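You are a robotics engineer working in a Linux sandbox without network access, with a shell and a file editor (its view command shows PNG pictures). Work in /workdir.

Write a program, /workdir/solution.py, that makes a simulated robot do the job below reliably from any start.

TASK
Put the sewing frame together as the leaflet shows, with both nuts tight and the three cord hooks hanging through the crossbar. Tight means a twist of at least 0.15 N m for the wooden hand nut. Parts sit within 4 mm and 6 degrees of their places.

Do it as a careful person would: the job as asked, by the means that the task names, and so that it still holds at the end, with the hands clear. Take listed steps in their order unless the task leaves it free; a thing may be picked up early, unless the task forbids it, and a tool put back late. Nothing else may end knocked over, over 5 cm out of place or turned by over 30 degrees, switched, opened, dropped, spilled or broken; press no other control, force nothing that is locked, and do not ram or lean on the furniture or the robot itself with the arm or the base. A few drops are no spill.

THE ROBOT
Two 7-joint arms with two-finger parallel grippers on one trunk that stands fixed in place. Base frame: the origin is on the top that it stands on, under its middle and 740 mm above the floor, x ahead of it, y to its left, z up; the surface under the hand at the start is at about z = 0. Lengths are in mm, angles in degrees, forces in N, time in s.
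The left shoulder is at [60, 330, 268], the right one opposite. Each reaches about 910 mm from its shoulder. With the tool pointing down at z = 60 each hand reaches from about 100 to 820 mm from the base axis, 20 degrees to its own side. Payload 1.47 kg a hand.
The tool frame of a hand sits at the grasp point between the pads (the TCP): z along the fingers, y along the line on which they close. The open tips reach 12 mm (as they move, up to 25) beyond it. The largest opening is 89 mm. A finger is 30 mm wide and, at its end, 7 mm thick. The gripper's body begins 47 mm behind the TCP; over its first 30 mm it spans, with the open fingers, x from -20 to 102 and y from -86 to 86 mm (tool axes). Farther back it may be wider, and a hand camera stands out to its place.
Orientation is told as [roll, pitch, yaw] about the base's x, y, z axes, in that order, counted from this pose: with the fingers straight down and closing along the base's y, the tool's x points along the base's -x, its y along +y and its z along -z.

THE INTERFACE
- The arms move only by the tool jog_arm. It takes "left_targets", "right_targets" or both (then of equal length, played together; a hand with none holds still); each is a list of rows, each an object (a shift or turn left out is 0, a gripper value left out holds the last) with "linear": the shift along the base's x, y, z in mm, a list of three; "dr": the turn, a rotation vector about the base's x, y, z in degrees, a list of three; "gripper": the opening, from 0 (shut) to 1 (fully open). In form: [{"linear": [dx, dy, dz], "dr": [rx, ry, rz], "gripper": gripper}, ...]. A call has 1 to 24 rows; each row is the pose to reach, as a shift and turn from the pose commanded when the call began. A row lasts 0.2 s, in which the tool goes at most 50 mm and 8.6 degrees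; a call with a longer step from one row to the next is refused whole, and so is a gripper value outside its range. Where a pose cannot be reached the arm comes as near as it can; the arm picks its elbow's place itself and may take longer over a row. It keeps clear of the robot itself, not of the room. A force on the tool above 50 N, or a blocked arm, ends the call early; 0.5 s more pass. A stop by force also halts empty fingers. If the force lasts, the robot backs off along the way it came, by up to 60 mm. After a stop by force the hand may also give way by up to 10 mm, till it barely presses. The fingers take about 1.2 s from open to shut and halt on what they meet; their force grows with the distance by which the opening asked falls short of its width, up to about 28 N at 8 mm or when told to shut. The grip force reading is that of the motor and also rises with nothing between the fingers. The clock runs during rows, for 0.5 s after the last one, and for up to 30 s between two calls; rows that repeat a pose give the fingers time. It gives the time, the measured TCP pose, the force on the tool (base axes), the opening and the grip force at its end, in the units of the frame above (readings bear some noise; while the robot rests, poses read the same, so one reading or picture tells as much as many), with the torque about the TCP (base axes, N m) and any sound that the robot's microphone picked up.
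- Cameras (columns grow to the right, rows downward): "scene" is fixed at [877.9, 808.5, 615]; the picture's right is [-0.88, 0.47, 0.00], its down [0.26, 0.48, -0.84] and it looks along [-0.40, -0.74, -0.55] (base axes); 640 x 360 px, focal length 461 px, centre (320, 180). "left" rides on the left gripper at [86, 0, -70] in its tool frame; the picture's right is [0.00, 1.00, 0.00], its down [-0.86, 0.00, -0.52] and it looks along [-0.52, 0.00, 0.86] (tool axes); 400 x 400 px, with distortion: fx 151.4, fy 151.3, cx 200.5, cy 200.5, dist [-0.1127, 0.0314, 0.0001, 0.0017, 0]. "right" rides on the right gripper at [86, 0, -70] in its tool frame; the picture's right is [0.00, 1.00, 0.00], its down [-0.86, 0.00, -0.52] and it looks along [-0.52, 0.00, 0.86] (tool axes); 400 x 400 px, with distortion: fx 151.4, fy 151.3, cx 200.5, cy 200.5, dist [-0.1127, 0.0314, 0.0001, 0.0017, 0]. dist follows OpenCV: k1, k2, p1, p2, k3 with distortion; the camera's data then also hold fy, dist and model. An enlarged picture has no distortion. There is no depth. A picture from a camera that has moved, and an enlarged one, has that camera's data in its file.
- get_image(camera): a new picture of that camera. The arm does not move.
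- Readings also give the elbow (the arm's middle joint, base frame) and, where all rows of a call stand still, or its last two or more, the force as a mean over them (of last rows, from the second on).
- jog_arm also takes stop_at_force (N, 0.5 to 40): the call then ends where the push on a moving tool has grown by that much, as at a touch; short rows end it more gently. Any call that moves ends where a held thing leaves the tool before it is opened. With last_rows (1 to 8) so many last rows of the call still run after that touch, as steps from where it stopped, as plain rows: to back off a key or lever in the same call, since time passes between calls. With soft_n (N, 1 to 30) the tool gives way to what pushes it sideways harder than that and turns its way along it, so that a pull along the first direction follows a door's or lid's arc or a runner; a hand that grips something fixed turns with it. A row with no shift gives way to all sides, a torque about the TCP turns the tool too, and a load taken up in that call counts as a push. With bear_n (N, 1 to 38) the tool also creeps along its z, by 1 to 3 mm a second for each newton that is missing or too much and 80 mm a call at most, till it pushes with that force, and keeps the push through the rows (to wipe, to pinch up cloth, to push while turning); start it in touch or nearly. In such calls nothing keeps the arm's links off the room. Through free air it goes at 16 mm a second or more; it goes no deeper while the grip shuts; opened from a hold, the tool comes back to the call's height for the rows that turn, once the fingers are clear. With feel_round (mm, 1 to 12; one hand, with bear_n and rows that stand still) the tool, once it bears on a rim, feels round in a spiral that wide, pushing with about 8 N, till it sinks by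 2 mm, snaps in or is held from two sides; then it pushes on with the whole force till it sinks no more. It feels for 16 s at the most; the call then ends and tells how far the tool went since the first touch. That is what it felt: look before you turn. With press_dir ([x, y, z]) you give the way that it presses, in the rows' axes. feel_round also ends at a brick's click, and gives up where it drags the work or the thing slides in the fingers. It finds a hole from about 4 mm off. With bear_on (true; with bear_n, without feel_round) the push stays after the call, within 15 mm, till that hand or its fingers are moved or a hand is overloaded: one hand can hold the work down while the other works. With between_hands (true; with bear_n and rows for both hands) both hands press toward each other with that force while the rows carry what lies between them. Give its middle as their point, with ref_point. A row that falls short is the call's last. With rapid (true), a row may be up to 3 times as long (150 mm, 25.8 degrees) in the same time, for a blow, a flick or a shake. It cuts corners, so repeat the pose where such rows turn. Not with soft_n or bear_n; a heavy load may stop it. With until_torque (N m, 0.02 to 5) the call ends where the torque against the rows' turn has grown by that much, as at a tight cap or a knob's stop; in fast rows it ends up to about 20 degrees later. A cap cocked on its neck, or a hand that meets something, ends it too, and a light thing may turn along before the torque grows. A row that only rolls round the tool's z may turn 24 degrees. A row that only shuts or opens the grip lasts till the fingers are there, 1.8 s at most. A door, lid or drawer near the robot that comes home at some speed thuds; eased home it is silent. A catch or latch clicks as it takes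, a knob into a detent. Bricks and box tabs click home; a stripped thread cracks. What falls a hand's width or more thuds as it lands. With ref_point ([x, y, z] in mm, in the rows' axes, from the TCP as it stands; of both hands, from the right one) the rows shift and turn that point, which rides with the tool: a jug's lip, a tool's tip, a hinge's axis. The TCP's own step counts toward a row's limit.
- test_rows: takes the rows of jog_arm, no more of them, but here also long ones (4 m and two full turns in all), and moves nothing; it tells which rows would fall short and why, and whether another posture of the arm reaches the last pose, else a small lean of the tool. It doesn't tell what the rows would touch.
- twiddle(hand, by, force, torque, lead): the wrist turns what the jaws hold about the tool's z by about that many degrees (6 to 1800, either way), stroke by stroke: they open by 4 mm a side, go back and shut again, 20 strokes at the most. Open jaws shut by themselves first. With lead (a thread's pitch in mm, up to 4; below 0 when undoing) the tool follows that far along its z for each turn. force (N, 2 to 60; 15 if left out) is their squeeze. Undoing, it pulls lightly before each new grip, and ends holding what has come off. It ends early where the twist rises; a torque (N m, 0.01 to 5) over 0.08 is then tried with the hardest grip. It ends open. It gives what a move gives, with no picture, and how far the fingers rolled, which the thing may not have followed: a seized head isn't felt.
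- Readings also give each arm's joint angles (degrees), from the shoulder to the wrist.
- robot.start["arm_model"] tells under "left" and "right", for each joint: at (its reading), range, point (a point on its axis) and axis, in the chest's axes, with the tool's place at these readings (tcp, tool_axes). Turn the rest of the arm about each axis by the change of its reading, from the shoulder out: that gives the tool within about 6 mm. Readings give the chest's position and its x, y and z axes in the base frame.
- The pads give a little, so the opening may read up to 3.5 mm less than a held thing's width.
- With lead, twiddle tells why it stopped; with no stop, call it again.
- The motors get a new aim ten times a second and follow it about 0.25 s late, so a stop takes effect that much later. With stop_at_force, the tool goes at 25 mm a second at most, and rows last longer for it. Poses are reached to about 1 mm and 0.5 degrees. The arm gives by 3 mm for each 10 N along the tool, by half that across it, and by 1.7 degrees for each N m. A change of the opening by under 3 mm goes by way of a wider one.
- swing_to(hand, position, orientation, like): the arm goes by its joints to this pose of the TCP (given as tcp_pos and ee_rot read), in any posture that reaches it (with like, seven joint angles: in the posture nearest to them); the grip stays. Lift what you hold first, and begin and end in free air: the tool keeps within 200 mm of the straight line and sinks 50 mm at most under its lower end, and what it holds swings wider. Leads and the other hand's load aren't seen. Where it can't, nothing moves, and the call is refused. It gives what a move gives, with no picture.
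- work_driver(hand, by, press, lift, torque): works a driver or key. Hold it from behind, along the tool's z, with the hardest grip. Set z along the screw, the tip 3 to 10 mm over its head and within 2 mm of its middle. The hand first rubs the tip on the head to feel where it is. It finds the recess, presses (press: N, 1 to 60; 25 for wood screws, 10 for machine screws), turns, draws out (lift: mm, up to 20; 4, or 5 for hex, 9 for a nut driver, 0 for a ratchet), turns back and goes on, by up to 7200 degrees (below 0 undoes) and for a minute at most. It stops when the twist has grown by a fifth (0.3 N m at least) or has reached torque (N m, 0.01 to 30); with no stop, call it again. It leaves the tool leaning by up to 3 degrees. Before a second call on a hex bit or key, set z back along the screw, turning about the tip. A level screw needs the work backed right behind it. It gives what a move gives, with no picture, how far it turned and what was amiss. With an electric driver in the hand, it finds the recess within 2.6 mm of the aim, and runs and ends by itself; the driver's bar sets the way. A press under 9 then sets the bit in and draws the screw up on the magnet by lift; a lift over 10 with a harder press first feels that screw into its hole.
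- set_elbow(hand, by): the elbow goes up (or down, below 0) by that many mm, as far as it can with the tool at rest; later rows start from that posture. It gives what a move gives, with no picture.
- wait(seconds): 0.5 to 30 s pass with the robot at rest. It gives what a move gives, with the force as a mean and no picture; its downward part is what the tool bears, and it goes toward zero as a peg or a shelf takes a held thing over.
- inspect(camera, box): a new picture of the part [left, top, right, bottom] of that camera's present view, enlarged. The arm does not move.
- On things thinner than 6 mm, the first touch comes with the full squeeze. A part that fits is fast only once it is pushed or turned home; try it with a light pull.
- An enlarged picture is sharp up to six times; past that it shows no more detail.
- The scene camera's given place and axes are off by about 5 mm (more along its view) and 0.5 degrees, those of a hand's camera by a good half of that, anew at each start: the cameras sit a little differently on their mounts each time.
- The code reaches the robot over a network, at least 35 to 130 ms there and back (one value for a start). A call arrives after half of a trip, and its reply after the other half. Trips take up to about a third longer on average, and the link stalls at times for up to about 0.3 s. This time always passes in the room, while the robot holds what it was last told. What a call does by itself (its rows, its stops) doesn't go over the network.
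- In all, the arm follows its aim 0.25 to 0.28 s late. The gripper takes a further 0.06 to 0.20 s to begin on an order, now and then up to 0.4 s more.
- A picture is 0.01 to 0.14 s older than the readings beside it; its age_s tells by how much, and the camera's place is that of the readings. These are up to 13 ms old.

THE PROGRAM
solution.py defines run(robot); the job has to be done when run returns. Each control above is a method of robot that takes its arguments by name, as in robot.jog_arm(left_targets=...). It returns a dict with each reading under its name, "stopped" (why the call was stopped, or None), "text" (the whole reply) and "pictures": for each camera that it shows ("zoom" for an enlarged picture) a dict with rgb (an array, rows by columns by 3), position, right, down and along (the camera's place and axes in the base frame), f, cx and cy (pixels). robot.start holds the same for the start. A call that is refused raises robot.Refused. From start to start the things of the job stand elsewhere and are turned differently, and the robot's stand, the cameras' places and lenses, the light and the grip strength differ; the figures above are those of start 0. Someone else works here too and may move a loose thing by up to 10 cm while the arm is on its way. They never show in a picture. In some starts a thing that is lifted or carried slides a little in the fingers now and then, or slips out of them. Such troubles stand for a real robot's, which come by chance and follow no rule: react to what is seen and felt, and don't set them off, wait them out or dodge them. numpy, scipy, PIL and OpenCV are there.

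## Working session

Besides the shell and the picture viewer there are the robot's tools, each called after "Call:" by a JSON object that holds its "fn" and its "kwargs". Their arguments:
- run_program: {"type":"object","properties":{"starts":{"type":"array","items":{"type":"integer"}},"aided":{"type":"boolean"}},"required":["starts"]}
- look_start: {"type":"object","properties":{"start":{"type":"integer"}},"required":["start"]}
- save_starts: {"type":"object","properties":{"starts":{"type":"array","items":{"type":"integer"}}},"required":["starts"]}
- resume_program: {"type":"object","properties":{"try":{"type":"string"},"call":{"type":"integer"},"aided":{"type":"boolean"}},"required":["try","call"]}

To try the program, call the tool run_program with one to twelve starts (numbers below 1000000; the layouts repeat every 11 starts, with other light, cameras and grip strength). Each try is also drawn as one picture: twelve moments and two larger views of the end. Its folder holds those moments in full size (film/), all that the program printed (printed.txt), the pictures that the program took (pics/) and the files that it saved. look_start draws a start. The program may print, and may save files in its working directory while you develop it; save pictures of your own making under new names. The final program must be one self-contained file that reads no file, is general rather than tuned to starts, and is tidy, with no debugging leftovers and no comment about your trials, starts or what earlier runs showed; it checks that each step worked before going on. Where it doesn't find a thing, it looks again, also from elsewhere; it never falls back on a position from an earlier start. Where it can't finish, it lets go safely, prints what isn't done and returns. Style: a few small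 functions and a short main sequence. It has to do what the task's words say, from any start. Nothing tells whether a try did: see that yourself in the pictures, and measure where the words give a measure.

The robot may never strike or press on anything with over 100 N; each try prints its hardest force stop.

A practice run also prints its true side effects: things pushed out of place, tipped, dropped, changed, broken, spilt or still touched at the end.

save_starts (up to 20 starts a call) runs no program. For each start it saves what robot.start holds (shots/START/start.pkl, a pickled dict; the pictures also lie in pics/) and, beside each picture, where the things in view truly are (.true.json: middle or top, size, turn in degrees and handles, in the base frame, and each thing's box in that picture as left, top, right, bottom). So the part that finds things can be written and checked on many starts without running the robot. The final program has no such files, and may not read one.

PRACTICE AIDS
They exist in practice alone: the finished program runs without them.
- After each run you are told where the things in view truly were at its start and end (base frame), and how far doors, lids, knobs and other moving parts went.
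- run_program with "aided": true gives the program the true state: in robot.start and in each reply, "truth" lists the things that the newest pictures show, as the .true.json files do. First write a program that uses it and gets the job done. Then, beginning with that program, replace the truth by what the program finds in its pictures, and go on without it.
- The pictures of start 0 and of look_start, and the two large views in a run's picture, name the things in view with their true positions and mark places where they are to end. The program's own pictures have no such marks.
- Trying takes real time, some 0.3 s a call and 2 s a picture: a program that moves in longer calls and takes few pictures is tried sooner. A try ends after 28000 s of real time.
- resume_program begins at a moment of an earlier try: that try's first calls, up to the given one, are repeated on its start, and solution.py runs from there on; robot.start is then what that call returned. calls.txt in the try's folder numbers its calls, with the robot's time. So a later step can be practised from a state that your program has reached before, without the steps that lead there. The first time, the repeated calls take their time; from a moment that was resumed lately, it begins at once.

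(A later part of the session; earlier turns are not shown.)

```bash
cd /workdir/dev; cat p2_hand.py
```

```text
# ---------------------------------------------------------------- the hands

FULL_OPENING, TIP = 89.0, 25.0      # the fingertips reach up to TIP beyond the tool's origin
ARM_SPAN = 640.0                    # from the shoulder to the wrist, with the elbow a little bent


class Trouble(Exception):
    """A step went wrong; it may be tried again."""


class Hand:
    """One arm with its camera. Its pose is taken from the camera's, which reads more truly."""

    def __init__(self, robot, side):
        self.robot, self.side, self.sign = robot, side, 1 if side == "left" else -1
        self.reply, self.mount, self.bias = robot.start, np.zeros(6), np.zeros(6)
        self.optics = robot.start["pictures"][side]
        self.carriers = [inv(self.reading()) @ camera_pose(self.optics)]
        self.aim = self.reading()
        self.part = self.grasp = None       # what it holds, and that part's pose in the tool's frame
        self.hold_width = 0.0

    def __getitem__(self, name):
        return self.reply[f"{self.side}_{name}"]

    def call(self, control, **arguments):
        try:
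            self.reply = getattr(self.robot, control)(**arguments)
        except self.robot.Refused as refusal:
            raise Trouble(f"the robot refused: {refusal}") from refusal
        return self.reply["stopped"]

    def reading(self):
        return tool_pose(self["tcp_pos"], *self["ee_rot"][::-1])

    def pose(self):
        return nudged(self.reading(), self.bias)

    def yaw(self):
        """The hand's yaw, counted on from 180 the way its wrist has turned."""
        joints = self["joint angles"]
        rough = 180 + self.sign * (joints[6] - joints[0] - joints[2])
        return rough + wrapped(yaw_of(self.pose()) - rough)

    def carrier(self):
        """The camera's told pose in the tool's frame."""
        return nudged(self.carriers[0], np.mean([step_to(self.carriers[0], c) for c in self.carriers], axis=0))

    def solids(self):
        """Boxes that stand for the fingers, their links and the gripper's body."""
        half = self["width"] / 2
        boxes = [box((30, 14, 50)) + (0, s * (half + 7), -25) for s in (-1, 1)]
        boxes += [box((40, 41, 35)) + (0, s * (half + 24.5), -47) for s in (-1, 1)]
        return [(self.pose(), corners) for corners in [*boxes, box((70, 130, 250)) - UP * 304]]

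    def look(self, points, margin=10.0):
        """An enlarged picture of these points and a margin round them."""
        wide = View(self.optics, self.mount)
        wide.told = self.pose() @ self.carrier()
        uv, size = wide.project(np.array(points)), len(wide.rgb)
        half = np.ptp(uv, axis=0).max() / 2 + margin * wide.scale(np.mean(points, axis=0))
        half = np.clip(half, 0.06 * size, size / 2)
        middle = np.clip((uv.min(axis=0) + uv.max(axis=0)) / 2, half, size - half)
        frame = [int(v) for v in (*(middle - half), *(middle + half))]
        view = View(self.robot.inspect(camera=self.side, box=frame)["pictures"]["zoom"], self.mount)
        self.bias = step_to(self.reading(), view.told @ inv(self.carrier()))
        view.solids = self.solids()
        return view

    def reach(self, xyz):
        """How far the wrist is from the shoulder with the fingers pointing down at xyz."""
        return np.hypot(np.hypot(xyz[0] - 60, xyz[1] - 330 * self.sign) - 76, xyz[2] - 21)

    def within_reach(self, xyz):
        """The point, drawn toward the hand's own side of the bench as far as the arm needs."""
        home = np.array([420, 330 * self.sign, xyz[2]])
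        points = np.linspace((max(xyz[0], 350), *xyz[1:]), home, 30)
        return next((point for point in points if self.reach(point) < ARM_SPAN - 20), home)

    def slanted(self, xyz, yaw):
        """A pose with the fingers pointing half down and half toward the other hand."""
        return pose(xyz, roll=-45 * self.sign) @ tool_pose((0, 0, 0), yaw)

    def swing(self, xyz):
        """Go by the joints to the elbow-up posture, camera on the far side, shoulder turned from the leaflet."""
        bearing = np.degrees(np.arctan2(330 - xyz[1] * self.sign, xyz[0] - 60))
        self.call("swing_to", hand=self.side, position=[float(v) for v in xyz], orientation=[0, 0, 180],
                  like=[bearing + 30, -25, -25, 120, -10, 85, bearing])
        self.aim = self.pose()

    def follow(self, poses, pace=30.0, opening=None, **options):
        """Move through poses at so many mm a row; tells why it stopped early, if it did."""
        rows, last = [], self.aim
        for T in poses:
            step = step_to(last, T)
            spins = norm(step[:5]) + norm(T[:2, 2]) < 1e-6 and not self.part
            count = int(max(norm(step[:3]) / pace, norm(step[3:]) / (21 if spins else 7.5))) + 1
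            rows += [nudged(last, step * (i + 1) / count) for i in range(count)]
            last = T
        rows.append(last)
        grip = {} if opening is None else {"gripper": min(opening / FULL_OPENING, 1.0)}
        for first in range(0, len(rows), 24):
            steps = [step_to(self.aim, T).round(3) for T in rows[first:first + 24]]
            targets = [{"linear": s[:3].tolist(), "dr": s[3:].tolist(), **grip} for s in steps]
            stopped = self.call("jog_arm", **{f"{self.side}_targets": targets}, **options)
            if stopped:
                way, gone = unit(steps[-1][:3]), step_to(self.aim, self.pose())
                self.aim = pose(way * (way @ gone[:3])) @ self.aim if "stop_at_force" in options else self.pose()
                return stopped
            self.aim = rows[first:first + 24][-1]
        return None

    def go(self, *poses, **options):
        """Move through free air."""
        stopped = self.follow(poses, **options)
        self.check_hold()
        off = step_to(self.aim, self.pose())
        if stopped or norm(off[:3]) > 8:
            self.aim = self.pose()
            raise Trouble(f"the {self.side} hand did not get there: {stopped}")
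        self.aim = nudged(self.aim, off * [0.3, 0.3, 0.3, 0, 0, 0])

    def shift(self, by, **options):
        self.go(pose(by) @ self.aim, **options)

    def rise(self, height):
        """Go straight up to this height from wherever the hand has stopped."""
        for _ in range(3):
            self.aim = self.pose()
            if not self.follow([raised(self.aim, max(height - self.aim[2, 3], 0))]):
                return

    def press(self, by, force, pace=2.0):
        """Move gently until the push has grown by `force`; tells whether it met something."""
        stopped = self.follow([pose(by) @ self.aim], pace, stop_at_force=force)
        self.check_hold()
        return stopped is not None

    def steer(self, point, goal, within):
        """Bring a point of the tool's frame over a goal as closely as the arm's small steps allow."""
        for gain in (1.0, 0.7, 0.6, 0.6, 0.6):
            miss = goal - placed(self.pose(), point)
            if norm(miss[:2]) < within and abs(miss[2]) < 1.5:
                return
            self.follow([pose(gain * miss) @ self.aim])
            self.check_hold()

    def set_fingers(self, opening):
        self.call("jog_arm", **{f"{self.side}_targets": [{"gripper": min(opening / FULL_OPENING, 1.0)}]})

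    def check_hold(self):
        if self.part and self["width"] < max(self.hold_width - 4, self.hold_width / 2):
            part, self.part = self.part, None
            part.pose, part.lost = self.pose() @ self.grasp, True
            self.set_fingers(50)
            raise Trouble(f"the {part.kind.name} slipped out of the fingers")

    def let_go(self):
        self.part = None
        self.set_fingers(self["width"] + 16)

    def outline(self, opening=None):
        """Points on the underside of the hand and of what it holds, in the tool's frame."""
        half = (self["width"] if opening is None else opening) / 2
        points = [(x, s * y, z) for s in (-1, 1) for xs, y, z in
                  [((-15, 0, 15), half, TIP), ((-15, 0, 15), half + 9, TIP), ((-15, 15), half + 18, 5),
                   ((-18, 18), half + 42, -22), ((-35, 0, 35), 20, -47), ((-35, 0, 35), 50, -47),
                   ((55, 80, 102), 20, -50), ((-60, -85), 22, -70)] for x in xs]
        if self.part:
            points += list(placed(self.grasp, self.part.filling()))
        return np.array(points, float)
```

```bash
cd /workdir/dev; cat p3_job.py
```

```text
# ---------------------------------------------------------------- the bench

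@dataclass(eq=False)
class Part:
    kind: Kind
    pose: np.ndarray
    seated: bool = False
    lost: bool = False
    home: np.ndarray = None     # where it was last picked up

    def corners(self):
        return box(self.kind.size)

    def filling(self):
        size = np.array(self.kind.size)
        ticks = [np.linspace(low, low + 1, int(length / 15) + 2) for low, length in zip((-0.5, -0.5, 0), size)]
        return np.array(list(product(*ticks))) * size

    def heights(self, points, margin):
        """The height of its top under each point, or 0."""
        corners = placed(self.pose, self.corners())
        flat = pose(self.pose[:3, 3], yaw_of(self.pose))
        outline, local = placed(inv(flat), corners)[:, :2], placed(inv(flat), points)[..., :2]
        over = np.all((local > outline.min(axis=0) - margin) & (local < outline.max(axis=0) + margin), axis=-1)
        return over * corners[:, 2].max()


COUNTS = {BED: 1, BAR: 1, RACK: 1, STAND: 1, STRIP: 1, COLLAR: 2, NUT: 2}


def detect(view, kind, z, centre, half, guesses=()):
    """Scores and poses of what looks like a kind of part near a point, the surest first."""
    cell = 2.5 if kind is BED else 1.5 if half > 60 else 1.0
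    around = rim(rectangle(kind.size[0] + 24, kind.size[1] + 24), BOARD_TOP - z, gap=10)[:, :3]
    turns = np.linspace(-1, 1, 7) * 300 / norm(kind.size[:2]) if kind.period else [0]
    nearby = [pose((x, y, 0), turn) for x, y, turn in product((-cell, 0, cell), (-cell, 0, cell), turns)]
    swept = [T for score, T in sweep(view, kind, z, centre, half, cell) if score > kind.least]
    found = []
    for T in [T for T in [*guesses, *swept] if has_tint(view, kind, T)][:8]:
        T = best_of([view], kind.edges, T @ np.array(nearby), 0.8)
        T = refine([view], kind.edges, T, (5, 5, 0, 0, 0, 5 if kind.period else 0), (1.5, 0.7, 0.4))
        red, green, _ = view.sample(view.project(placed(T, around))).T
        unseen = 1 - view.shows(placed(T, kind.top[:, :3])).mean()
        if agreement([view], kind.edges, T) > 0.55:
            found.append((match([view], kind.edges, [T], 0.4)[0] + 0.2 * np.mean(green > red) - 0.25 * unseen, T))
    return sorted(found, key=lambda f: -f[0])


class Bench:
    """The two hands and what is known of the things before them."""

    def __init__(self, robot):
        self.hands = [Hand(robot, side) for side in ("left", "right")]
        self.parts, self.active = [], None

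    def of(self, kind, seated=None):
        return [p for p in self.parts if kind in (p.kind, p.kind.stands) and seated in (None, p.seated)]

    def other(self, hand):
        return self.hands[hand is self.hands[0]]

    @property
    def bed(self):
        return self.of(BED)[0]

    def lift_needed(self, hand, T, margin, opening=None, ignoring=None):
        """How far a hand at pose T would have to rise to stand above everything near it."""
        points = placed(T, hand.outline(opening))
        tops = [p.heights(points, margin) for p in self.parts if p not in (hand.part, ignoring) and not p.lost]
        return (np.max([*tops, np.zeros(len(points))], axis=0) - points[:, 2]).max()

    def travel(self, hand, goal, opening=None):
        """Take a hand to a pose, over everything on the way."""
        self.use(hand)
        start = hand.aim
        step = step_to(start, goal)
        step[5] += 360 * round((180 + wrapped(yaw_of(goal) - 180) - hand.yaw() - step[5]) / 360)
        count = int(max(norm(step[:2]) / 25, abs(step[5]) / 7)) + 1
        way = [nudged(start, step * i / count) for i in range(count)] + [goal]
        if count > 1:
            gap = 35 if hand.part else 15
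            floor = 50 + gap - min(placed(T, hand.outline())[:, 2].min() - T[2, 3] for T in (start, goal))
            z = np.array([max(T[2, 3] + max(self.lift_needed(hand, T, 20, FULL_OPENING) + gap, 0), floor) for T in way])
            apart = abs(np.subtract.outer(range(count + 1), range(count + 1)))
            way = [raised(T, top - T[2, 3]) for T, top in zip(way, (z - 20 * np.maximum(apart - 1, 0)).max(axis=1))]
        hand.go(*way, goal, pace=35, opening=opening)

    def hover(self, hand, goal, opening=None):
        """Take a hand to a pose, or as far above it as it takes to stay clear."""
        self.travel(hand, raised(goal, max(self.lift_needed(hand, goal, 15, FULL_OPENING) + 12, 0)), opening)

    def use(self, hand):
        """Only one hand at a time is over the work."""
        if self.active is not hand:
            self.park()
            self.active = hand

    def park(self):
        hand = self.active
        if hand:
            self.travel(hand, tool_pose((390, 400 * hand.sign, 340), 180))
            hand.swing(hand.pose()[:3, 3])
            self.active = None

    def get_ready(self):
        for hand in self.hands:
            hand.rise(360)
        for hand in sorted(self.hands, key=lambda h: -h.sign * h.aim[1, 3]):
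            hand.swing((420, 330 * hand.sign, 360))

    def is_vacant(self, part, T, overlap=3):
        """Whether a part could stand at pose T without being inside another."""
        spine = placed(T, [(0, y * part.kind.size[1], 0) for y in (-0.3, 0, 0.3)])
        others = [p for p in self.parts if p is not part and not p.lost and p.kind.holds is not part.kind
                  and all(hand.part is not p for hand in self.hands)]
        return part.seated or part.kind is BED or all((p.heights(spine, 5) < spine[:, 2] + overlap).all() for p in others)

    def survey(self):
        """Find every part, looking from further places while some are missing."""
        for x, y, z in [(420, 330, 360), (470, 190, 340), (400, 230, 330), (500, 400, 300)]:
            views = []
            for hand in self.hands:
                hand.go(tool_pose((x, y * hand.sign, z), 180))
                for centre in [(450, hand.sign * 110, 20), (450, hand.sign * 370, 20)]:
                    view = hand.look(placed(pose(centre), box((340, 400, 0))), 0)
                    views.append((hand, view, centre))
            for kind in COUNTS:
                self.enlist(kind, views)
            missing = [kind.name for kind, count in COUNTS.items() if len(self.of(kind)) < count]
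            if not missing:
                return
        raise Trouble("not found: " + ", ".join(missing))

    def enlist(self, kind, views):
        """Enter the parts of a kind that the views show and that enlarged pictures bear out."""
        count = COUNTS[kind]
        if len(self.of(kind)) == count:
            return
        found = [(*f, hand) for hand, view, centre in views for f in detect(view, kind, kind.rest, centre, 250)]
        for _, T, hand in sorted(found, key=lambda f: -f[0])[:2 * count + 4]:
            part = Part(kind, T)
            if len(self.of(kind)) < count and self.is_vacant(part, T) and self.sight(hand, part, 20):
                base = pose(part.pose[:3, 3], wrapped(yaw_of(part.pose), 180))
                contents = [Part(kind.holds, base @ pose((0, y, kind.holds.rest - kind.rest))) for y in kind.holes]
                if sum(self.sight(hand, content, 10) for content in contents) >= len(contents) / 2:
                    self.parts += [part, *contents]

    def look(self, hand, part, points, margin):
        """An enlarged picture of points on a part, with what is known to stand in the way."""
        view = hand.look(points, margin)
        for holder in self.hands:
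            if holder.part:
                holder.part.pose = holder.pose() @ holder.grasp
        view.solids = [solid for each in self.hands for solid in each.solids()]
        view.solids += [(p.pose, core) for p in self.parts if p is not part and not p.lost for core in p.kind.solid]
        view.own = part.kind.solid if part.kind.hidden and not part.lost else []
        for other in self.parts:
            if part.lost and not other.lost and max(part.kind.size) > 100:
                view.blot(other.kind.edges, other.pose)
        return view

    def sight(self, hand, part, within):
        """Look for a part near where it was; tells whether it was seen, and notes its pose."""
        kind, T = part.kind, part.pose
        view = self.look(hand, part, placed(T, part.corners()), within + 5)
        found = [F for score, F in detect(view, kind, T[2, 3], T[:3, 3], within + norm(kind.size[:2]) / 2 + 8, [T])
                 if score > 0.45 and norm(F[:2, 3] - T[:2, 3]) < 1.5 * within and self.is_vacant(part, F)]
        if not found:
            return False
        F = found[0] @ pose(yaw=kind.period * round(wrapped(yaw_of(T) - yaw_of(found[0])) / kind.period)
                            if kind.period else yaw_of(T) - yaw_of(found[0]))
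        self.note(part, F)
        return True

    def note(self, part, T):
        """Enter a part's new pose; what is built on the bed goes along with it."""
        for other in self.parts:
            if part.kind is BED and other.seated:
                other.pose = T @ inv(part.pose) @ other.pose
        part.pose, part.lost = T, False

    def locate(self, hand, part, yaw=180.0, height=70.0):
        """Measure a part's pose from above it, searching for it if it is not where it was."""
        for _ in range(3):
            if not part.lost:
                self.hover(hand, tool_pose(placed(part.pose, UP * (part.kind.size[2] + height)), yaw))
                if self.sight(hand, part, 15):
                    return
            self.search(hand, part)
        raise Trouble(f"the {part.kind.name} cannot be made out")

    def guesses(self, view, part, centre, half):
        """How a lost part may stand or lie on the table, the board or the bed, the likeliest first."""
        standing, found = part.kind.stands or part.kind, []
        for kind in [standing, *[kind for kind in LYING if kind.stands is standing]]:
            for z in [kind.rest] if kind is BED else {kind.rest, 0, BOARD_TOP, BOARD_TOP + BED_TOP}:
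                found += [(score, Part(kind, T)) for score, T in detect(view, kind, z, centre, half)
                          if self.is_vacant(Part(kind, T), T) and (z < BED_TOP or self.bed.heights(T[:3, 3], 40))]
        return [guess for _, guess in sorted(found, key=lambda f: -f[0])]

    def search(self, hand, part):
        """Find a part that was moved or dropped, looking from further places if need be."""
        last, part.lost = part.pose[:2, 3], True
        for aside in [(0, 0), (60, -70), (-30, 70), (0, -220), (0, 220)]:
            centre, tried = np.r_[last + aside, BOARD_TOP], []
            self.hover(hand, tool_pose(hand.within_reach(centre + UP * 270), 180))
            view = self.look(hand, part, placed(pose(centre), box((384, 384, 0) if part.kind is BED else (240, 240, 0))), 40)
            for guess in self.guesses(view, part, centre, 200):
                if len(tried) < 4 and all(norm(guess.pose[:2, 3] - spot) > 25 for spot in tried):
                    tried.append(guess.pose[:2, 3])
                    if self.pin_down(hand, part, guess):
                        return
        raise Trouble(f"the {part.kind.name} is nowhere to be seen")

    def pin_down(self, hand, part, guess):
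        """Look at a guess closely from three sides; tells whether the lost part is there, and notes how it rests."""
        views, middle = [], placed(guess.pose, UP * guess.kind.size[2])
        for yaw in (110, 180, 250):
            self.hover(hand, tool_pose(hand.within_reach(middle + UP * 110), yaw))
            views.append(self.look(hand, part, placed(guess.pose, guess.corners()), 30))
        others = self.guesses(views[1], part, middle, max(guess.kind.size[:2]) / 2 + 30)
        fits = [fit for each in [guess, *others[:5]] for fit in self.fits(views, each.kind, each.pose)]
        if fits:
            _, part.kind, T = max(fits, key=lambda fit: fit[0])
            self.note(part, T)
        return bool(fits)

    def fits(self, views, kind, guess):
        """Scores and poses near a guess that the views bear out; a level one is preferred."""
        level = refine(views, kind.edges, guess, (5, 5, 0, 0, 0, 5 if kind.period else 0))
        for bonus, T in [(1, level)] if kind is BED else [(0.04, level), (0, settle(views, kind, guess))]:
            score = match(views, kind.edges, [T], 0.4)[0] + bonus
            if score > 0.45 and has_tint(views[0], kind, T) and self.is_vacant(Part(kind, T), T, 8):
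                yield score, kind, T

    def calibrate(self, hand):
        """Find the camera's error on its mount from views of the bed taken from three sides."""
        for _ in range(3):
            self.locate(hand, self.bed, height=170)
            views, row = [], placed(self.bed.pose, (ROW_X, 0, BED_TOP))
            for yaw, height in [(90, 150), (180, 80), (270, 150), (180, 260)]:
                self.hover(hand, tool_pose(row + UP * height, yaw))
                views.append(hand.look(placed(self.bed.pose, self.bed.corners())))
                hand.carriers.append(inv(hand.reading()) @ views[-1].told)
            T = fit_mount(views, hand.mount, self.bed.pose)
            if min(agreement([view], BED.top, T) for view in views) > 0.8:
                self.bed.pose = T
                return
            hand.mount[:] = 0
        raise Trouble(f"the {hand.side} camera could not be calibrated")


def fit_mount(views, mount, bed):
    """Set `mount` so that all views agree on one pose of the bed, and give that pose."""
    def errors(values):
        mount[:] = values[:6]
        T = nudged(bed, np.r_[values[6:8], 0, 0, 0, values[8]])
        return np.concatenate([misses(view, T, t) for view, t in zip(views, traces)] + [mount / [4, 4, 4, .5, .5, .5]])

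    shifts = [pose((x, y, 0)) @ bed for x, y in product(np.arange(-15, 16, 1.5), repeat=2)]
    starts = [refine([view], BED.top, best_of([view], BED.top, shifts), (9, 9, 9, 1, 1, 2)) for view in views]
    traces = [trace(view, BED.top, T, 0.6) for view, T in zip(views, starts)]
    values = optimize.least_squares(errors, np.r_[mount, 0, 0, 0], loss="soft_l1", f_scale=0.3).x
    errors(values)
    return nudged(bed, np.r_[values[6:8], 0, 0, 0, values[8]])


# ---------------------------------------------------------------- picking up

@dataclass
class Grip:
    height: float           # of the tool's origin over the part's underside
    width: float
    turns: tuple            # of the hand against the part
    shifts: tuple = (0,)    # along the part, where its middle is crowded
    sunk: float = 0.0       # how deep the part sits in its holder
    lean: float = 0.0

    def pose(self, shift, turn):
        """The hand's pose in the part's frame."""
        return pose((0, shift, 0), roll=self.lean) @ tool_pose(UP * self.height, turn)


GRIPS = {STRIP: Grip(36, 12, (90, 270), (0, -25, 25, -48, 48)),
         POST: Grip(190, 12, (195, 165, 225, 135, 15), sunk=TENON),
         COLLAR: Grip(26.5, 36, (180, 150, 210, 120, 240, 90, 270)),
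         BAR: Grip(25, 26, (90, 270), (0, -25, 25)),
< truncated lines 290-381 >
...taker = giver.part, bench.other(giver)
    yaw, frame, on_part = plan_meeting(giver, taker)
    width, back = GRIPS[part.kind.stands].width, pose(-UP * 70)
    bench.travel(giver, tool_pose(MEETING, yaw))
    giver.go(giver.slanted(MEETING, yaw))
    try:
        taker.go(giver.pose() @ giver.grasp @ frame @ on_part @ back, opening=max(30, width + 12))
        corners = placed(giver.pose() @ giver.grasp, part.corners())
        views = [bench.look(hand, part, corners, 20) for hand in (taker, giver)]
        part.pose = refine(views, part.kind.edges, part.pose, (2, 2, 2, 1.5, 1.5, 1.5)) @ frame
        taker.go(part.pose @ on_part @ back)
        if not close_on(taker, part, part.pose @ on_part, width):
            raise Trouble(f"the {part.kind.name} could not be taken over")
        part.kind, bench.active = part.kind.stands, taker
        giver.let_go()
    finally:
        for hand in (bench.other(bench.active), bench.active):
            hand.go(hand.aim @ back, tool_pose((420, 330 * hand.sign, 450), 180))


def fit_held(views, kind, tool, grasp, slides):
    """The pose of a held part. It may have slid along the fingers, tipped between the pads or swivelled."""
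    edges, pads = np.vstack([kind.edges, *kind.hidden]), tool @ pose((0, 0, 18))
    held = inv(pads) @ tool @ grasp
    degree = np.degrees(1 / norm(placed(held, box(kind.size)), axis=1).max())       # moves the far end by 1 mm
    leans = product(np.arange(-12, 12.1, 0.75), (-1.5, 0, 1.5)) if kind.hidden else [(0, 0)]
    poses = [pads @ pose(pitch=a * degree, roll=b * degree) @ pose((x, 0, z)) @ held
             for (a, b), x, z in product(leans, (-1.5, 0, 1.5), slides)]
    fits = []
    for T in (tool @ grasp, best_of(views, edges, poses, 0.7)):
        slid = abs((inv(tool) @ T)[2, 3] - grasp[2, 3]) > 1.5
        spread = (1, 0.5, float(slid), 0.15, 1.7 * degree if kind.hidden else 0.3, 0.3 if kind.period else 0)
        T = refine(views, edges, T, spread, (1.2, 0.7, 0.4), tool)
        fits.append((match(views, edges, [T], 0.4)[0] - 0.05 * slid, T))
    return max(fits, key=lambda fit: fit[0])[1]


def swivelled(views, kind, tool, T):
    """Pose T, turned about the part's axis if its tenon or its bent wire plainly shows a turn."""
    edges = np.vstack([kind.edges, *kind.hidden])
    fits = [refine(views, edges, T @ pose(yaw=turn), (1, 0.5, 0, 0.3, 1, 3), (1.0, 0.5, 0.4), tool)
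            for turn in range(-42, 46, 6)]
    return max([T, *fits], key=lambda F: match(views, edges[edges[:, 2] < 17], [F], 0.25)[0] - 0.1 * (F is not T))


def measure_grasp(bench, hand, slides):
    """See how the held part sits in the fingers."""
    part, T = hand.part, hand.pose() @ hand.grasp
    views = [bench.look(hand, part, placed(T, points), 18) for points in part.kind.details or [part.corners()]]
    part.pose = fit_held(views, part.kind, hand.pose(), hand.grasp, slides)
    if part.kind.hidden:
        part.pose = swivelled(views, part.kind, hand.pose(), part.pose)
    hand.grasp = inv(hand.pose()) @ part.pose


# ---------------------------------------------------------------- putting in place

@dataclass
class Place:
    kind: Kind
    y: float                # along the bed's row of holes
    z: float                # of the part's underside, over the bed's underside
    depth: float            # how far the part goes down once it has entered
    part: Part = None       # what has been put there ...
    seat: np.ndarray = None     # ... and the pose at which it is to sit
    done: bool = False


POST_FOOT = BED_TOP - TENON
COLLAR_SEAT = POST_FOOT + SHOULDER
BAR_SEAT = COLLAR_SEAT + COLLAR_HEIGHT
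NUT_SEAT = BAR_SEAT + BAR_HEIGHT
POST_TOP = POST_FOOT + POST_LENGTH
THREAD = 9.5            # a nut meets the thread this far above its seat
SNUG_TORQUE = 0.32      # N m: twice what the leaflet asks, yet less than would turn the bed


def leaflet_steps():
    pair = (POST_Y, -POST_Y)
    return [Place(STRIP, 0, BED_TOP - GROOVE_DEPTH, GROOVE_DEPTH),
            *[Place(POST, y, POST_FOOT, TENON) for y in pair],
            *[Place(COLLAR, y, COLLAR_SEAT, POST_TOP - COLLAR_SEAT) for y in pair],
            Place(BAR, 0, BAR_SEAT, POST_TOP - BAR_SEAT),
            *[Place(NUT, y, NUT_SEAT, POST_TOP - NUT_SEAT) for y in pair[::-1]],
            *[Place(HOOK, y, NUT_SEAT - HOOK_DROP, HOOK_DROP) for y in (-SLOT_Y, 0, SLOT_Y)]]


def planned(bench, place):
    return bench.bed.pose @ pose((ROW_X, place.y, place.z))


def held_at(hand, T):
    """The hand's pose that has the held part at pose T, or at a turn of it that is as good."""
    kind = hand.part.kind
    period = {POST: 90, HOOK: 360, COLLAR: 30}.get(kind, kind.period)
    poses = [T @ pose(yaw=turn) @ inv(hand.grasp) for turn in np.arange(0, 360, period)]
    return min(poses, key=lambda P: abs(wrapped(yaw_of(P) - 180)) + 0.2 * abs(wrapped(yaw_of(P) - yaw_of(hand.aim))))


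def height_over(hand, goal):
    """How far the highest corner of the held part's underside is above its goal."""
    return placed(hand.pose() @ hand.grasp, hand.part.corners()[::2])[:, 2].max() - goal[2, 3]


def hold_over(bench, hand, spot, landmark):
    """Hold the part at a point of the bed's frame, and see from there where a landmark is."""
    for _ in range(3):
        bench.hover(hand, held_at(hand, bench.bed.pose @ pose(spot)))
        if bench.sight(hand, landmark, 8):
            return
        bench.locate(hand, bench.bed, yaw_of(hand.aim), 200)
    raise Trouble(f"the {landmark.kind.name} cannot be made out")


def feel_slide(bench, hand, place):
    """Touch the bed with the held part, to feel how far it has slid along the fingers."""
    spot = np.array([-15, 0.8 * place.y, BED_TOP])
    hold_over(bench, hand, spot + UP * 40, bench.bed)
    if not hand.press(-UP * 70, 4, 4):
        raise Trouble("the bed cannot be felt")
    slide = height_over(hand, bench.bed.pose @ pose(spot)) - 0.2
    if abs(slide) > 1.5:
        hand.grasp = pose(UP * slide) @ hand.grasp
    hand.press(UP * 20, 15, 4)


def post_tip(bench, hand, y):
    """Where the tip of a seated upright is; it leans a little in its hole."""
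    upright = bench.bed.pose @ pose((ROW_X, y, POST_FOOT))
    post = min(bench.of(POST), key=lambda p: norm(p.pose[:3, 3] - upright[:3, 3]))
    view = bench.look(hand, post, placed(upright, [UP * SHOULDER, UP * POST_LENGTH]), 16)
    leans = [upright @ pose(pitch=a, roll=b) for a, b in product(np.linspace(-1.2, 1.2, 13), repeat=2)]
    T = refine([view], POST_TIP, best_of([view], POST_TIP, leans, 0.4), (0, 0, 0, 1, 1, 0), (0.8, 0.5, 0.4))
    return placed(T if agreement([view], POST_TIP, T) > 0.5 else upright, UP * POST_LENGTH)


def measure_place(bench, hand, place):
    """Bring the held part near its place, long parts over the plain board, and measure both afresh."""
    kind, bar, felt = place.kind, bench.of(BAR)[0], place.kind in (STRIP, POST)
    if felt:
        feel_slide(bench, hand, place)
    x, z = {STRIP: (62, 25), POST: (66, 20), BAR: (60, 25), HOOK: (62, 30)}.get(kind, (0, 45))
    hold_over(bench, hand, (ROW_X + x, place.y, place.z + place.depth + z), bar if kind is HOOK else bench.bed)
    measure_grasp(bench, hand, [0] if felt else np.arange(-8, 10.1))
    goal = planned(bench, place)
    if kind in (COLLAR, NUT):
        goal[:2, 3] = post_tip(bench, hand, place.y)[:2]
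    if kind is HOOK:
        slot = placed(bar.pose, (0, place.y * np.sign(bar.pose[:3, 1] @ goal[:3, 1]), 0))
        goal = pose((*slot[:2], goal[2, 3]), yaw_of(goal) + wrapped(yaw_of(bar.pose) - yaw_of(goal), 180))
    return goal


def sink(hand, goal, depth):
    """Press the held part down, harder once it has entered; tells whether it came to rest on its goal."""
    if hand.press(-UP * 9, 4, 1.2) and height_over(hand, goal) > depth - 1.5:
        return False
    for force in (5, 8, 11):
        if not hand.press(-UP * (height_over(hand, goal) + 12), force, 2.5):
            return False
        if height_over(hand, goal) < 1.5:
            break
    return height_over(hand, goal) < 4


def insert(bench, hand, goal, depth):
    """Lower the held part, which enters `depth` above its goal, aiming a little aside after each miss."""
    bench.travel(hand, held_at(hand, raised(goal, depth + 16)))
    hand.steer(hand.grasp[:3, 3], goal[:3, 3] + UP * (depth + 16), 1.0)
    if hand.press(-UP * 12, 5, 3):
        return False
    for aside in [(0, 0), (0, 0), *polygon(1.3, 6)[[3, 0, 2, 5, 4, 1]], *polygon(2.25, 12)[1::2]]:
        hand.steer(hand.grasp[:3, 3], goal[:3, 3] + (*aside, depth + 4), 0.5)
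        if sink(hand, goal, depth):
            return True
        hand.press(UP * (depth + 4 - height_over(hand, goal)), 15, 4)
    return False


def fetch(bench, place):
    """Pick up a part for a place, a dropped one before any other."""
    goal = planned(bench, place)
    part = min(bench.of(place.kind, seated=False), key=lambda p: (p.home is None, norm(p.pose[:2, 3] - goal[:2, 3])))
    if part.lost:
        bench.search(choose_hand(bench, part, goal), part)
    pick(bench, choose_hand(bench, part, goal), part)


def put(bench, place):
    """Fetch a part for a place, unless one is in hand, and put it there."""
    if not bench.active.part:
        fetch(bench, place)
    if bench.active.part.kind.stands:
        hand_over(bench, bench.active)
    hand, part = bench.active, bench.active.part
    place.seat, short = measure_place(bench, hand, place), THREAD * (place.kind is NUT)
    try:
        if not insert(bench, hand, raised(place.seat, short), place.depth - short):
            raise Trouble(f"the {place.kind.name} does not go into its place")
        hand.let_go()
    finally:
        if not hand.part:       # a part that slips out here may well fall into its place
            place.part, part.pose, part.seated, part.lost = part, raised(place.seat, short), True, False


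def put_back(bench, hand):
    """Set the held part down where it was picked up."""
    part, sunk = hand.part, GRIPS[hand.part.kind].sunk
    if not (sunk and insert(bench, hand, part.home, sunk)):
        bench.travel(hand, held_at(hand, raised(part.home, sunk + 25)))
        hand.press(-UP * 90, 5)
    hand.let_go()
    part.pose = part.home
    hand.shift(UP * 55)


def turn_back(hand, point, yaw):
    """With open fingers, stand upright at a point over the nut and turn by whole flats to near this yaw."""
    hand.aim, now = hand.pose(), hand.yaw()
    hand.go(*[tool_pose(point, turn) for turn in np.linspace(now, yaw + wrapped(now - yaw, 60), 4)])


def snug(hand):
    """Turn the nut on slowly, so that the loose bed stays put; tells whether the twist came up."""
    hand.set_fingers(0)
    rows = [{"dr": [0, 0, -0.75 * (i + 1)]} for i in range(24)]
    tight = False
    for _ in range(2):
        growth = max(SNUG_TORQUE - hand["torque"][2], 0.05)
        tight = tight or "torque" in str(hand.call("jog_arm", **{f"{hand.side}_targets": rows}, until_torque=growth))
    hand.let_go()
    return tight


def tighten(hand, place):
    """Run the nut down its thread, half a turn at a time, until it drags; then twist it; tells if it is tight."""
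    height = place.part.pose[2, 3] - place.seat[2, 3]
    for stroke in range(24):
        point = placed(place.seat, UP * (GRIPS[NUT].height + max(height - stroke * PITCH / 2, 0)))
        turn_back(hand, point, 255)
        if hand.call("twiddle", hand=hand.side, by=180, lead=PITCH, torque=0.05):
            turn_back(hand, point, 200)
            if snug(hand):
                turn_back(hand, point, 180)
                return True
    return False


def seen_at(bench, hand, place):
    """The pose of a part that was put in its place, where it may have stuck on the way; None if it is gone."""
    kind, seat = place.kind, place.seat
    views = [bench.look(hand, place.part, placed(seat, place.part.corners()), 20)]
    turns = np.arange(0, 60, 4) if kind is NUT else [0]
    fits = []
    for doubt, heights in [(0, [0]), (0.1, np.arange(3, place.depth + 3))]:
        T = best_of(views, kind.edges, [seat @ pose(UP * z, turn) for z, turn in product(heights, turns)])
        T = refine(views, kind.edges, T, (2, 2, 0.3, 1, 1, 3 if kind.period else 0))
        fits.append((match(views, kind.edges, [T], 0.4)[0] - doubt, T))
    score, T = max(fits, key=lambda fit: fit[0])
    return T if score > 0.35 else None


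def is_home(bench, hand, place):
    """Whether a part sits right down in its place, seen from other sides if need be. Only a nut may stand higher."""
    part = place.part
    hand.shift(UP * 55)
    for yaw in (None, 215, 145):
        if yaw:
            bench.hover(hand, tool_pose(placed(place.seat, (30, 0, part.kind.size[2] + 70)), yaw))
        T = seen_at(bench, hand, place)
        if T is not None and T[2, 3] - place.seat[2, 3] < 2.5:
            part.pose = place.seat
            return True
    part.pose, part.lost = (place.seat, True) if T is None else (T, False)
    if part.lost or part.kind is not NUT:
        part.seated, place.part = False, None
        raise Trouble(f"the {part.kind.name} does not sit in its place")
    return False


def assemble(bench, place):
    """One step of the leaflet, from where an earlier attempt has left it."""
    if not place.part:
        put(bench, place)
    elif place.kind is NUT:
        is_home(bench, bench.active, place)
        on_part, opening = ranked_grips(bench, bench.active, place.part)[0]
        bench.travel(bench.active, place.part.pose @ on_part, opening)
    tight = place.kind is not NUT or tighten(bench.active, place)
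    place.done = is_home(bench, bench.active, place) and tight
    if not place.done:
        raise Trouble("the hand nut does not draw tight")


def carry_out(bench, place):
    """Do a step, trying again after a mishap, and every other time with a fresh grip where that is safe."""
    for attempt in range(7):
        hand = bench.active
        try:
            if attempt:
                hand.rise(hand.aim[2, 3] + 30)
            if hand.part and attempt % 2 == 0 and not GRIPS[hand.part.kind].sunk:
                put_back(bench, hand)
            return assemble(bench, place)
        except Trouble as trouble:
            print(f"Trying again: {trouble}.")
    raise Trouble(f"the {place.kind.name} could not be put in its place")


def withdraw(bench):
    """Set down whatever is still held and take the hand off the work."""
    with suppress(Trouble):
        if bench.active and bench.active.part:
            put_back(bench, bench.active)
    with suppress(Trouble):
        bench.park()


def run(robot):
    bench, places = Bench(robot), leaflet_steps()
    try:
        bench.get_ready()
        bench.survey()
        for hand in bench.hands[::-1]:
            bench.calibrate(hand)
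        for place in places:
            carry_out(bench, place)
    except Trouble as trouble:
        print(f"Giving up: {trouble}. Not done:", ", ".join(place.kind.name for place in places if not place.done))
    withdraw(bench)
```

```bash
cd /workdir/dev; cat p9_log.py; echo ------; cat p8_a.py; echo -----; cat rep.py; echo ----; cat tr.sh; cat mk.sh; cat lv.py; cat ed.py
```

```text
# ======== development logging
import pickle, traceback, time as _time
_L = dict(views=[], fits=[], calls=[], notes=[])
_S = dict(t=0.0, n=0)
np.set_printoptions(precision=1, suppress=True, linewidth=220)
_out = open("trace.txt", "w")
def _p(*a):
    print(f"{_S['t']:6.1f} c{_S['n']} v{len(_L['views'])}", *a, file=_out, flush=True)
def _d(T):
    e = Rotation.from_matrix(T[:3, :3]).as_euler("xyz", degrees=True)
    return f"{T[:3, 3]} rpy{e}"
_DROPS = []
def _inject(robot, name, k):
    """_DROPS: [kind name, rows to go while held, (mode)]"""
    hand = _S['bench'].active if 'bench' in _S else None
    if not (name == 'jog_arm' and hand and hand.part and _DROPS and hand.part.kind.name == _DROPS[0][0] and not hand.part.kind.stands and hand.pose()[2, 2] < -.99): return None
    key = hand.side + '_targets'; rows = [dict(r) for r in k.get(key, [])]
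    if not rows or 'linear' not in rows[0]: return None
    mode = _DROPS[0][2]
    if mode == 'carry':
        far = [i for i, r in enumerate(rows) if norm(r.get('linear', [0, 0])[:2]) > 10]
        if 'stop_at_force' in k or not far or norm(rows[-1]['linear'][:2]) < 50: return None
        at = int(_S['rng'].integers(max(far[0] - 1, 0), len(rows) - 1))
    else:
        if mode == 'insert' and not _S.get('inserting'): return None
        at = _DROPS[0][1]; _DROPS[0][1] -= len(rows)
        if at >= len(rows): return None
    _DROPS.pop(0); opening = (hand['width'] + 12) / 89
    if 'stop_at_force' in k: robot.jog_arm(**{key: [{'gripper': opening}]})
    else:
        for r in rows[at:]: r['gripper'] = opening
        robot.jog_arm(**{key: rows[:at + 3]})
    r = robot.jog_arm(**{key: [{'gripper': 0.0}]}); r['stopped'] = 'INJECTED: left the tool'
    return r
class _Robot:
    def __init__(s, r): s._r = r; s.start = r.start; s.Refused = r.Refused
    def __getattr__(s, name):
        def f(**k):
            try: r = _inject(s._r, name, k) or getattr(s._r, name)(**k)
            except Exception as e:
                _p("REFUSED", name, str(e)[:300]); raise
            _S['n'] += 1; _S['t'] = r.get('time', _S['t']); _S['truth'] = _S['ltruth'] = r.get('truth')
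            if name not in ('inspect', 'get_image', 'test_rows'):
                h = k.get('hand') or ('left' if 'left_targets' in k else 'right')
                _L['calls'].append((name, k, {a: b for a, b in r.items() if a != 'pictures'}))
                extra = {a: b for a, b in r.items() if not a.startswith(('left', 'right', 'chest', 'stopped in')) and a not in ('text', 'time', 'pictures', 'stopped', 'truth')}
                if r.get('stopped') or set(extra) - {'fingers rolled', 'strokes'} or name not in ('jog_arm', 'swing_to', 'twiddle'):
                    _p('   .', name[:3], h[0], [b for a, b in k.items() if 'targets' not in a and a not in ('hand', 'like', 'orientation')], r[h + '_tcp_pos'], 'F', r[h + '_contact_force'], *(('T', r[h + '_torque'], 'w', r[h + '_width']) if name != 'jog_arm' else ()), '' if 'as much as was asked' in str(r.get('stopped')) else str(r.get('stopped'))[:200], extra or '')
            return r
        return f
def _wrap(owner, name, after=None, before=None):
    get = (lambda: globals()[name]) if owner is None else (lambda: getattr(owner, name))
    f = get()
    def g(*a, **k):
        if before: before(*a, **k)
        r = f(*a, **k)
        if after: after(r, *a, **k)
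        return r
    if owner is None: globals()[name] = g
    else: setattr(owner, name, g)
def _view(v, hand, *a, **k):
    _L['views'].append(dict(meta={a: b for a, b in v.picture.items() if a != 'rgb'}, jpg=cv2.imencode('.jpg', v.picture['rgb'][..., ::-1], [1, 97])[1], tool=v.told @ inv(hand.carrier()), truth=_S.get('truth'),
        held=(hand.part.kind.name, hand.grasp.copy()) if hand.part else None, side=hand.side, mount=v.mount.copy(), t=_S['t'], solids=v.solids))
_wrap(Hand, 'look', _view)
_wrap(Bench, '__init__', None, lambda b, r: _S.update(bench=b))
def _solids(v, *a): _L['views'][-1].update(solids=v.solids, own=v.own)
_wrap(Bench, 'look', _solids)
def _mark(*a, **k): _S['v0'] = len(_L['views'])
def _fit(tag, kind, T):
    _L['fits'].append((tag, kind, T.copy(), list(range(_S['v0'], len(_L['views'])))))
def _key(k): return f'L{LYING.index(k)}' if k.stands else k.name
def _truth(part, T):
    if part.kind.stands: return _truth(Part(part.kind.stands, T), T @ part.kind.frame)
    c = placed(T, UP * part.kind.size[2] / 2)
    t = [x for x in _S.get('truth') or [] if x['name'].endswith(part.kind.name)]
    if not t: return ''
    t = min(t, key=lambda x: norm(np.array(x['centre']) - c))
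    return f"TRUE-est {np.array(t['centre']) - c} yaw {t['yaw'] - 90} tilt {t.get('tilt')}"
def _sight(r, b, hand, part, within, *a):
    _p('sight' if r else 'MISS', hand.side[0], part.kind.name, within, part.pose[:3, 3], round(yaw_of(part.pose), 1)); _fit('sight' if r else 'MISS', _key(part.kind), part.pose)
_wrap(Bench, 'sight', _sight, _mark)
_wrap(Bench, 'calibrate', lambda r, b, h: _p('mount', h.side, h.mount.round(2).tolist(), _d(b.bed.pose)))
def _fh(r, views, kind, *a): _S['score'] = match(views, np.vstack([kind.edges, *kind.hidden]), [r], 0.4)[0]
_wrap(None, 'fit_held', _fh)
def _mg(r, b, h, *a, **k):
    d = step_to(_S['g0'], h.grasp)
    _p('grasp', h.part.kind.name, round(_S['score'], 2), 'moved', d, 'w', h['width'], 'yaw', round(yaw_of(h.part.pose), 1), _truth(h.part, h.part.pose)); _fit('grasp', h.part.kind.name, h.part.pose)
_wrap(None, 'measure_grasp', _mg, lambda b, h, *a, **k: (_mark(), _S.update(g0=h.grasp.copy())))
_wrap(None, 'feel_slide', lambda r, b, h, *a: _p('FELT' if abs(h.grasp[2, 3] - _S['g0'][2, 3]) > 0 else 'felt', round(h.grasp[2, 3] - _S['g0'][2, 3], 1)), lambda b, h, *a: _S.update(g0=h.grasp.copy()))
_wrap(None, 'sink', lambda r, h, g, *a: _p('lowered', r, round(height_over(h, g), 1), (h.pose() @ h.grasp)[:2, 3] - g[:2, 3], 'from', _S['from']), lambda h, g, *a: _S.update({'from': (h.pose() @ h.grasp)[:2, 3] - g[:2, 3]}))
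_wrap(None, 'post_tip', lambda r, b, h, y: (_p('tip', y, 'lean', r - placed(b.bed.pose, (ROW_X, y, POST_TOP))), _fit('tip', 'tip', pose(r - UP * POST_LENGTH))), _mark)
def _seen(r, b, h, pl):
    T = pl.seat if r is None else r
    _p('seat', pl.kind.name, None if r is None else round(r[2, 3] - pl.seat[2, 3], 1), step_to(pl.seat, T), _truth(pl.part, T)); _fit('seat', pl.kind.name, T)
_wrap(None, 'seen_at', _seen, _mark)
_wrap(None, 'assemble', None, lambda b, p: _p('====', p.kind.name, p.y))
_wrap(Bench, 'search', None, lambda b, h, p: _p('SEARCH', p.kind.name, _d(p.pose)))
_wrap(Bench, 'pin_down', lambda r, b, h, p, g: (_p('PIN', r, p.kind.name, 'L' * bool(g.kind.stands), _d(g.pose), '->', *(('L' * bool(p.kind.stands), _d(p.pose), _truth(p, p.pose)) if r else ())), _fit('pin', _key(p.kind if r else g.kind), p.pose if r else g.pose)), _mark)
def _co(r, h, p, T, w):
    if p.kind.stands or not r: _p('CLOSE', r, h.side, p.kind.name, 'w', h['width'], 'F', h['contact_force'], step_to(T, h.pose()))
def _co0(h, p, T, w):
    o = _S['bench'].other(h)
    if o.part is p:
        _S['truth'] = _S.get('ltruth'); G = o.pose() @ o.grasp
        F = min([G @ pose(yaw=k) @ p.kind.frame for k in range(0, 360, p.kind.period)], key=lambda F: norm(step_to(F, p.pose)))
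        _p('MEET', o.side, round(yaw_of(o.pose())), 'refined by', step_to(F, p.pose), _truth(Part(p.kind.stands, p.pose), p.pose)); _S['v0'] = len(_L['views']) - 2; _fit('meet', p.kind.name, p.pose)
_wrap(None, 'close_on', _co, _co0)
_wrap(None, 'insert', None, lambda *a: _S.update(inserting=True))
_wrap(None, 'measure_place', None, lambda *a: _S.update(inserting=False))
_wrap(None, 'fetch', None, lambda *a: _S.update(inserting=False))
_wrap(None, 'put_back', None, lambda b, h: _p('PUTBACK'))
_wrap(Trouble, '__init__', None, lambda s, *a: _p('TROUBLE', *a))
_run = run
def run(robot):
    t0 = _time.process_time(); _S['rng'] = np.random.default_rng(int(robot.start['pictures']['scene']['rgb'].sum()))
    try: _run(_Robot(robot))
    except Exception: _p(traceback.format_exc()); print(traceback.format_exc()[-100:])
    _p('end cpu', _time.process_time() - t0); print('end', _S['t'])
    pickle.dump(_L, open('log.pkl', 'wb'))
------

_steps = leaflet_steps
def leaflet_steps():
    _DROPS[:] = [['fence strip', 0, 'carry'], ['upright', 0, 'carry']]
    return _steps()[:3]
-----
import sys,re,glob,numpy as np
run=int(sys.argv[1]); only=sys.argv[2:]
for d in sorted(glob.glob(f'/workdir/runs/{run:03d}_start*'),key=lambda d:int(d.split('start')[1])):
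    s=d.split('start')[1]
    if only and s not in only: continue
    out=[];cur=None;odd=[];end=''
    for l in open(d+'/trace.txt'):
        l=l.rstrip()
        if '====' in l: cur=[l.split('====')[1].split()[0][:3],'',0,'']; out.append(cur)
        m=re.search(r'grasp .* ([\d.]+) moved \[(.*?)\](.*TRUE-est \[(.*?)\] yaw (\S+) tilt (\S+))?',l)
        if m:
            mv=np.array(m.group(2).split(),float); te=np.array(m.group(4).split(),float) if m.group(3) else np.zeros(3)
            if float(m.group(1))<0.42 or abs(mv[:3]).max()>2.5 or abs(mv[3:]).max()>4 or abs(te).max()>2.2: odd.append(l)
        if 'lowered False' in l: cur[3]+='F'
        if re.search(r'jog . \[(8|11)\]',l): cur[3]+='!'
        m=re.search(r'seat .*? (None|[\d.-]+) \[(.*?)\]',l)
        if m and (m.group(1)=='None' or np.abs(np.array(m.group(2).split(),float)[:3]).max()>2.4): odd.append(l)
        if re.search('TROUBLE|FELT|MISS|SEARCH|PIN|MEET|CLOSE|PUTBACK|scene False|left the tool|leant|blocked|sound|REFUSED|Error',l) and not l.startswith(('<run',' '*4+'raise')): odd.append(l)
        if 'end cpu' in l: end=l.split()[0]
    print('---',s,end,' '.join(f"{a}{d}" for a,b,c,d in out))
    for l in odd[:int(__import__('os').environ.get('N',14))]: print('  ',re.sub(r' +',' ',l)[:175])
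----
#!/bin/sh
# tr.sh RUN START [width]
cut -c1-${3:-260} /workdir/runs/$(printf %03d $1)_start$2/trace.txt | sed 's/array//g; s/np.float64//g; s/  */ /g'
cd /workdir/dev; cat p1_vision.py p2_hand.py p3_job.py > sol.py; cat sol.py p9_log.py > ../solution.py; python -m pyflakes sol.py 2>/dev/null || python -m py_compile ../solution.py
import sys,pickle,glob
sys.path.insert(0,'/workdir/dev')
from sol import *
from an import sheet
np.set_printoptions(precision=2,suppress=True,linewidth=200)
KINDS={k.name:k for k in [*COUNTS,POST,HOOK]}; KINDS.update({f'L{i}':k for i,k in enumerate(LYING)})
class Log:
    def __init__(s,run,start):
        s.dir=f'/workdir/runs/{run:03d}_start{start}'; s.L=pickle.load(open(s.dir+'/log.pkl','rb')); s.fits=s.L['fits']; s.calls=s.L['calls']
    def view(s,i,mount=None):
        e=s.L['views'][i]; p=dict(e['meta']); p['rgb']=np.ascontiguousarray(cv2.imdecode(e['jpg'],1)[...,::-1])
        last=[x for x in s.L['views'] if x['side']==e['side']][-1]
        v=View(p,last['mount'].copy() if mount is None else mount); v.solids=e.get('solids',[]); v.tool=e['tool']; v.own=e.get('own',[]); v.truth=e.get('truth'); v.side=e['side']; v.index=i
        if 'held' in e: v.held=e['held']
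        return v
    def show(s,idx,name='a',n=5,size=400,overlay=True):
        ims=[]
        for i in idx:
            v=s.view(i); im=v.picture['rgb'].copy(); tag=''
            for t,k,T,vs in s.fits:
                if i in vs and overlay:
                    tag=t+' '+k; v.own=KINDS[k].solid if k in('upright','cord hook') else []; im=draw(v,POST_TIP if k=='tip' else np.vstack([KINDS[k].edges,*(KINDS[k].hidden if t=='grasp' else [])]),T,im)
            cv2.putText(im,f'{i} {tag}',(3,14),0,.5,(255,0,0),1,cv2.LINE_AA); ims.append(im)
        sheet(ims,n,name,size)
def draw(v,edges,T,im=None):
    im=v.picture['rgb'].copy() if im is None else im
    pts,f,a,seen=trace(v,edges,T,.4)
    for u,s in zip(v.project(placed(T,pts)),seen): cv2.circle(im,(int(u[0]*16),int(u[1]*16)),18,(0,0,255) if s else (255,0,255),-1,cv2.LINE_AA,4)
    return im
def D(T):
    e=Rotation.from_matrix(T[:3,:3]).as_euler('xyz',degrees=True); return f"{T[:3,3].round(1)} rpy{e.round(1)}"
def G(T): return D(T@np.diag([-1.,1,-1,1]))
if __name__=='__main__':
    a=sys.argv; Log(int(a[1]),int(a[2])).show([int(x) for x in a[3:]],n=min(5,len(a)-3))
def sub(f,a,b,n=1):
    s=open(f).read(); assert s.count(a)==n,(f,a[:60],s.count(a)); open(f,'w').write(s.replace(a,b))
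```

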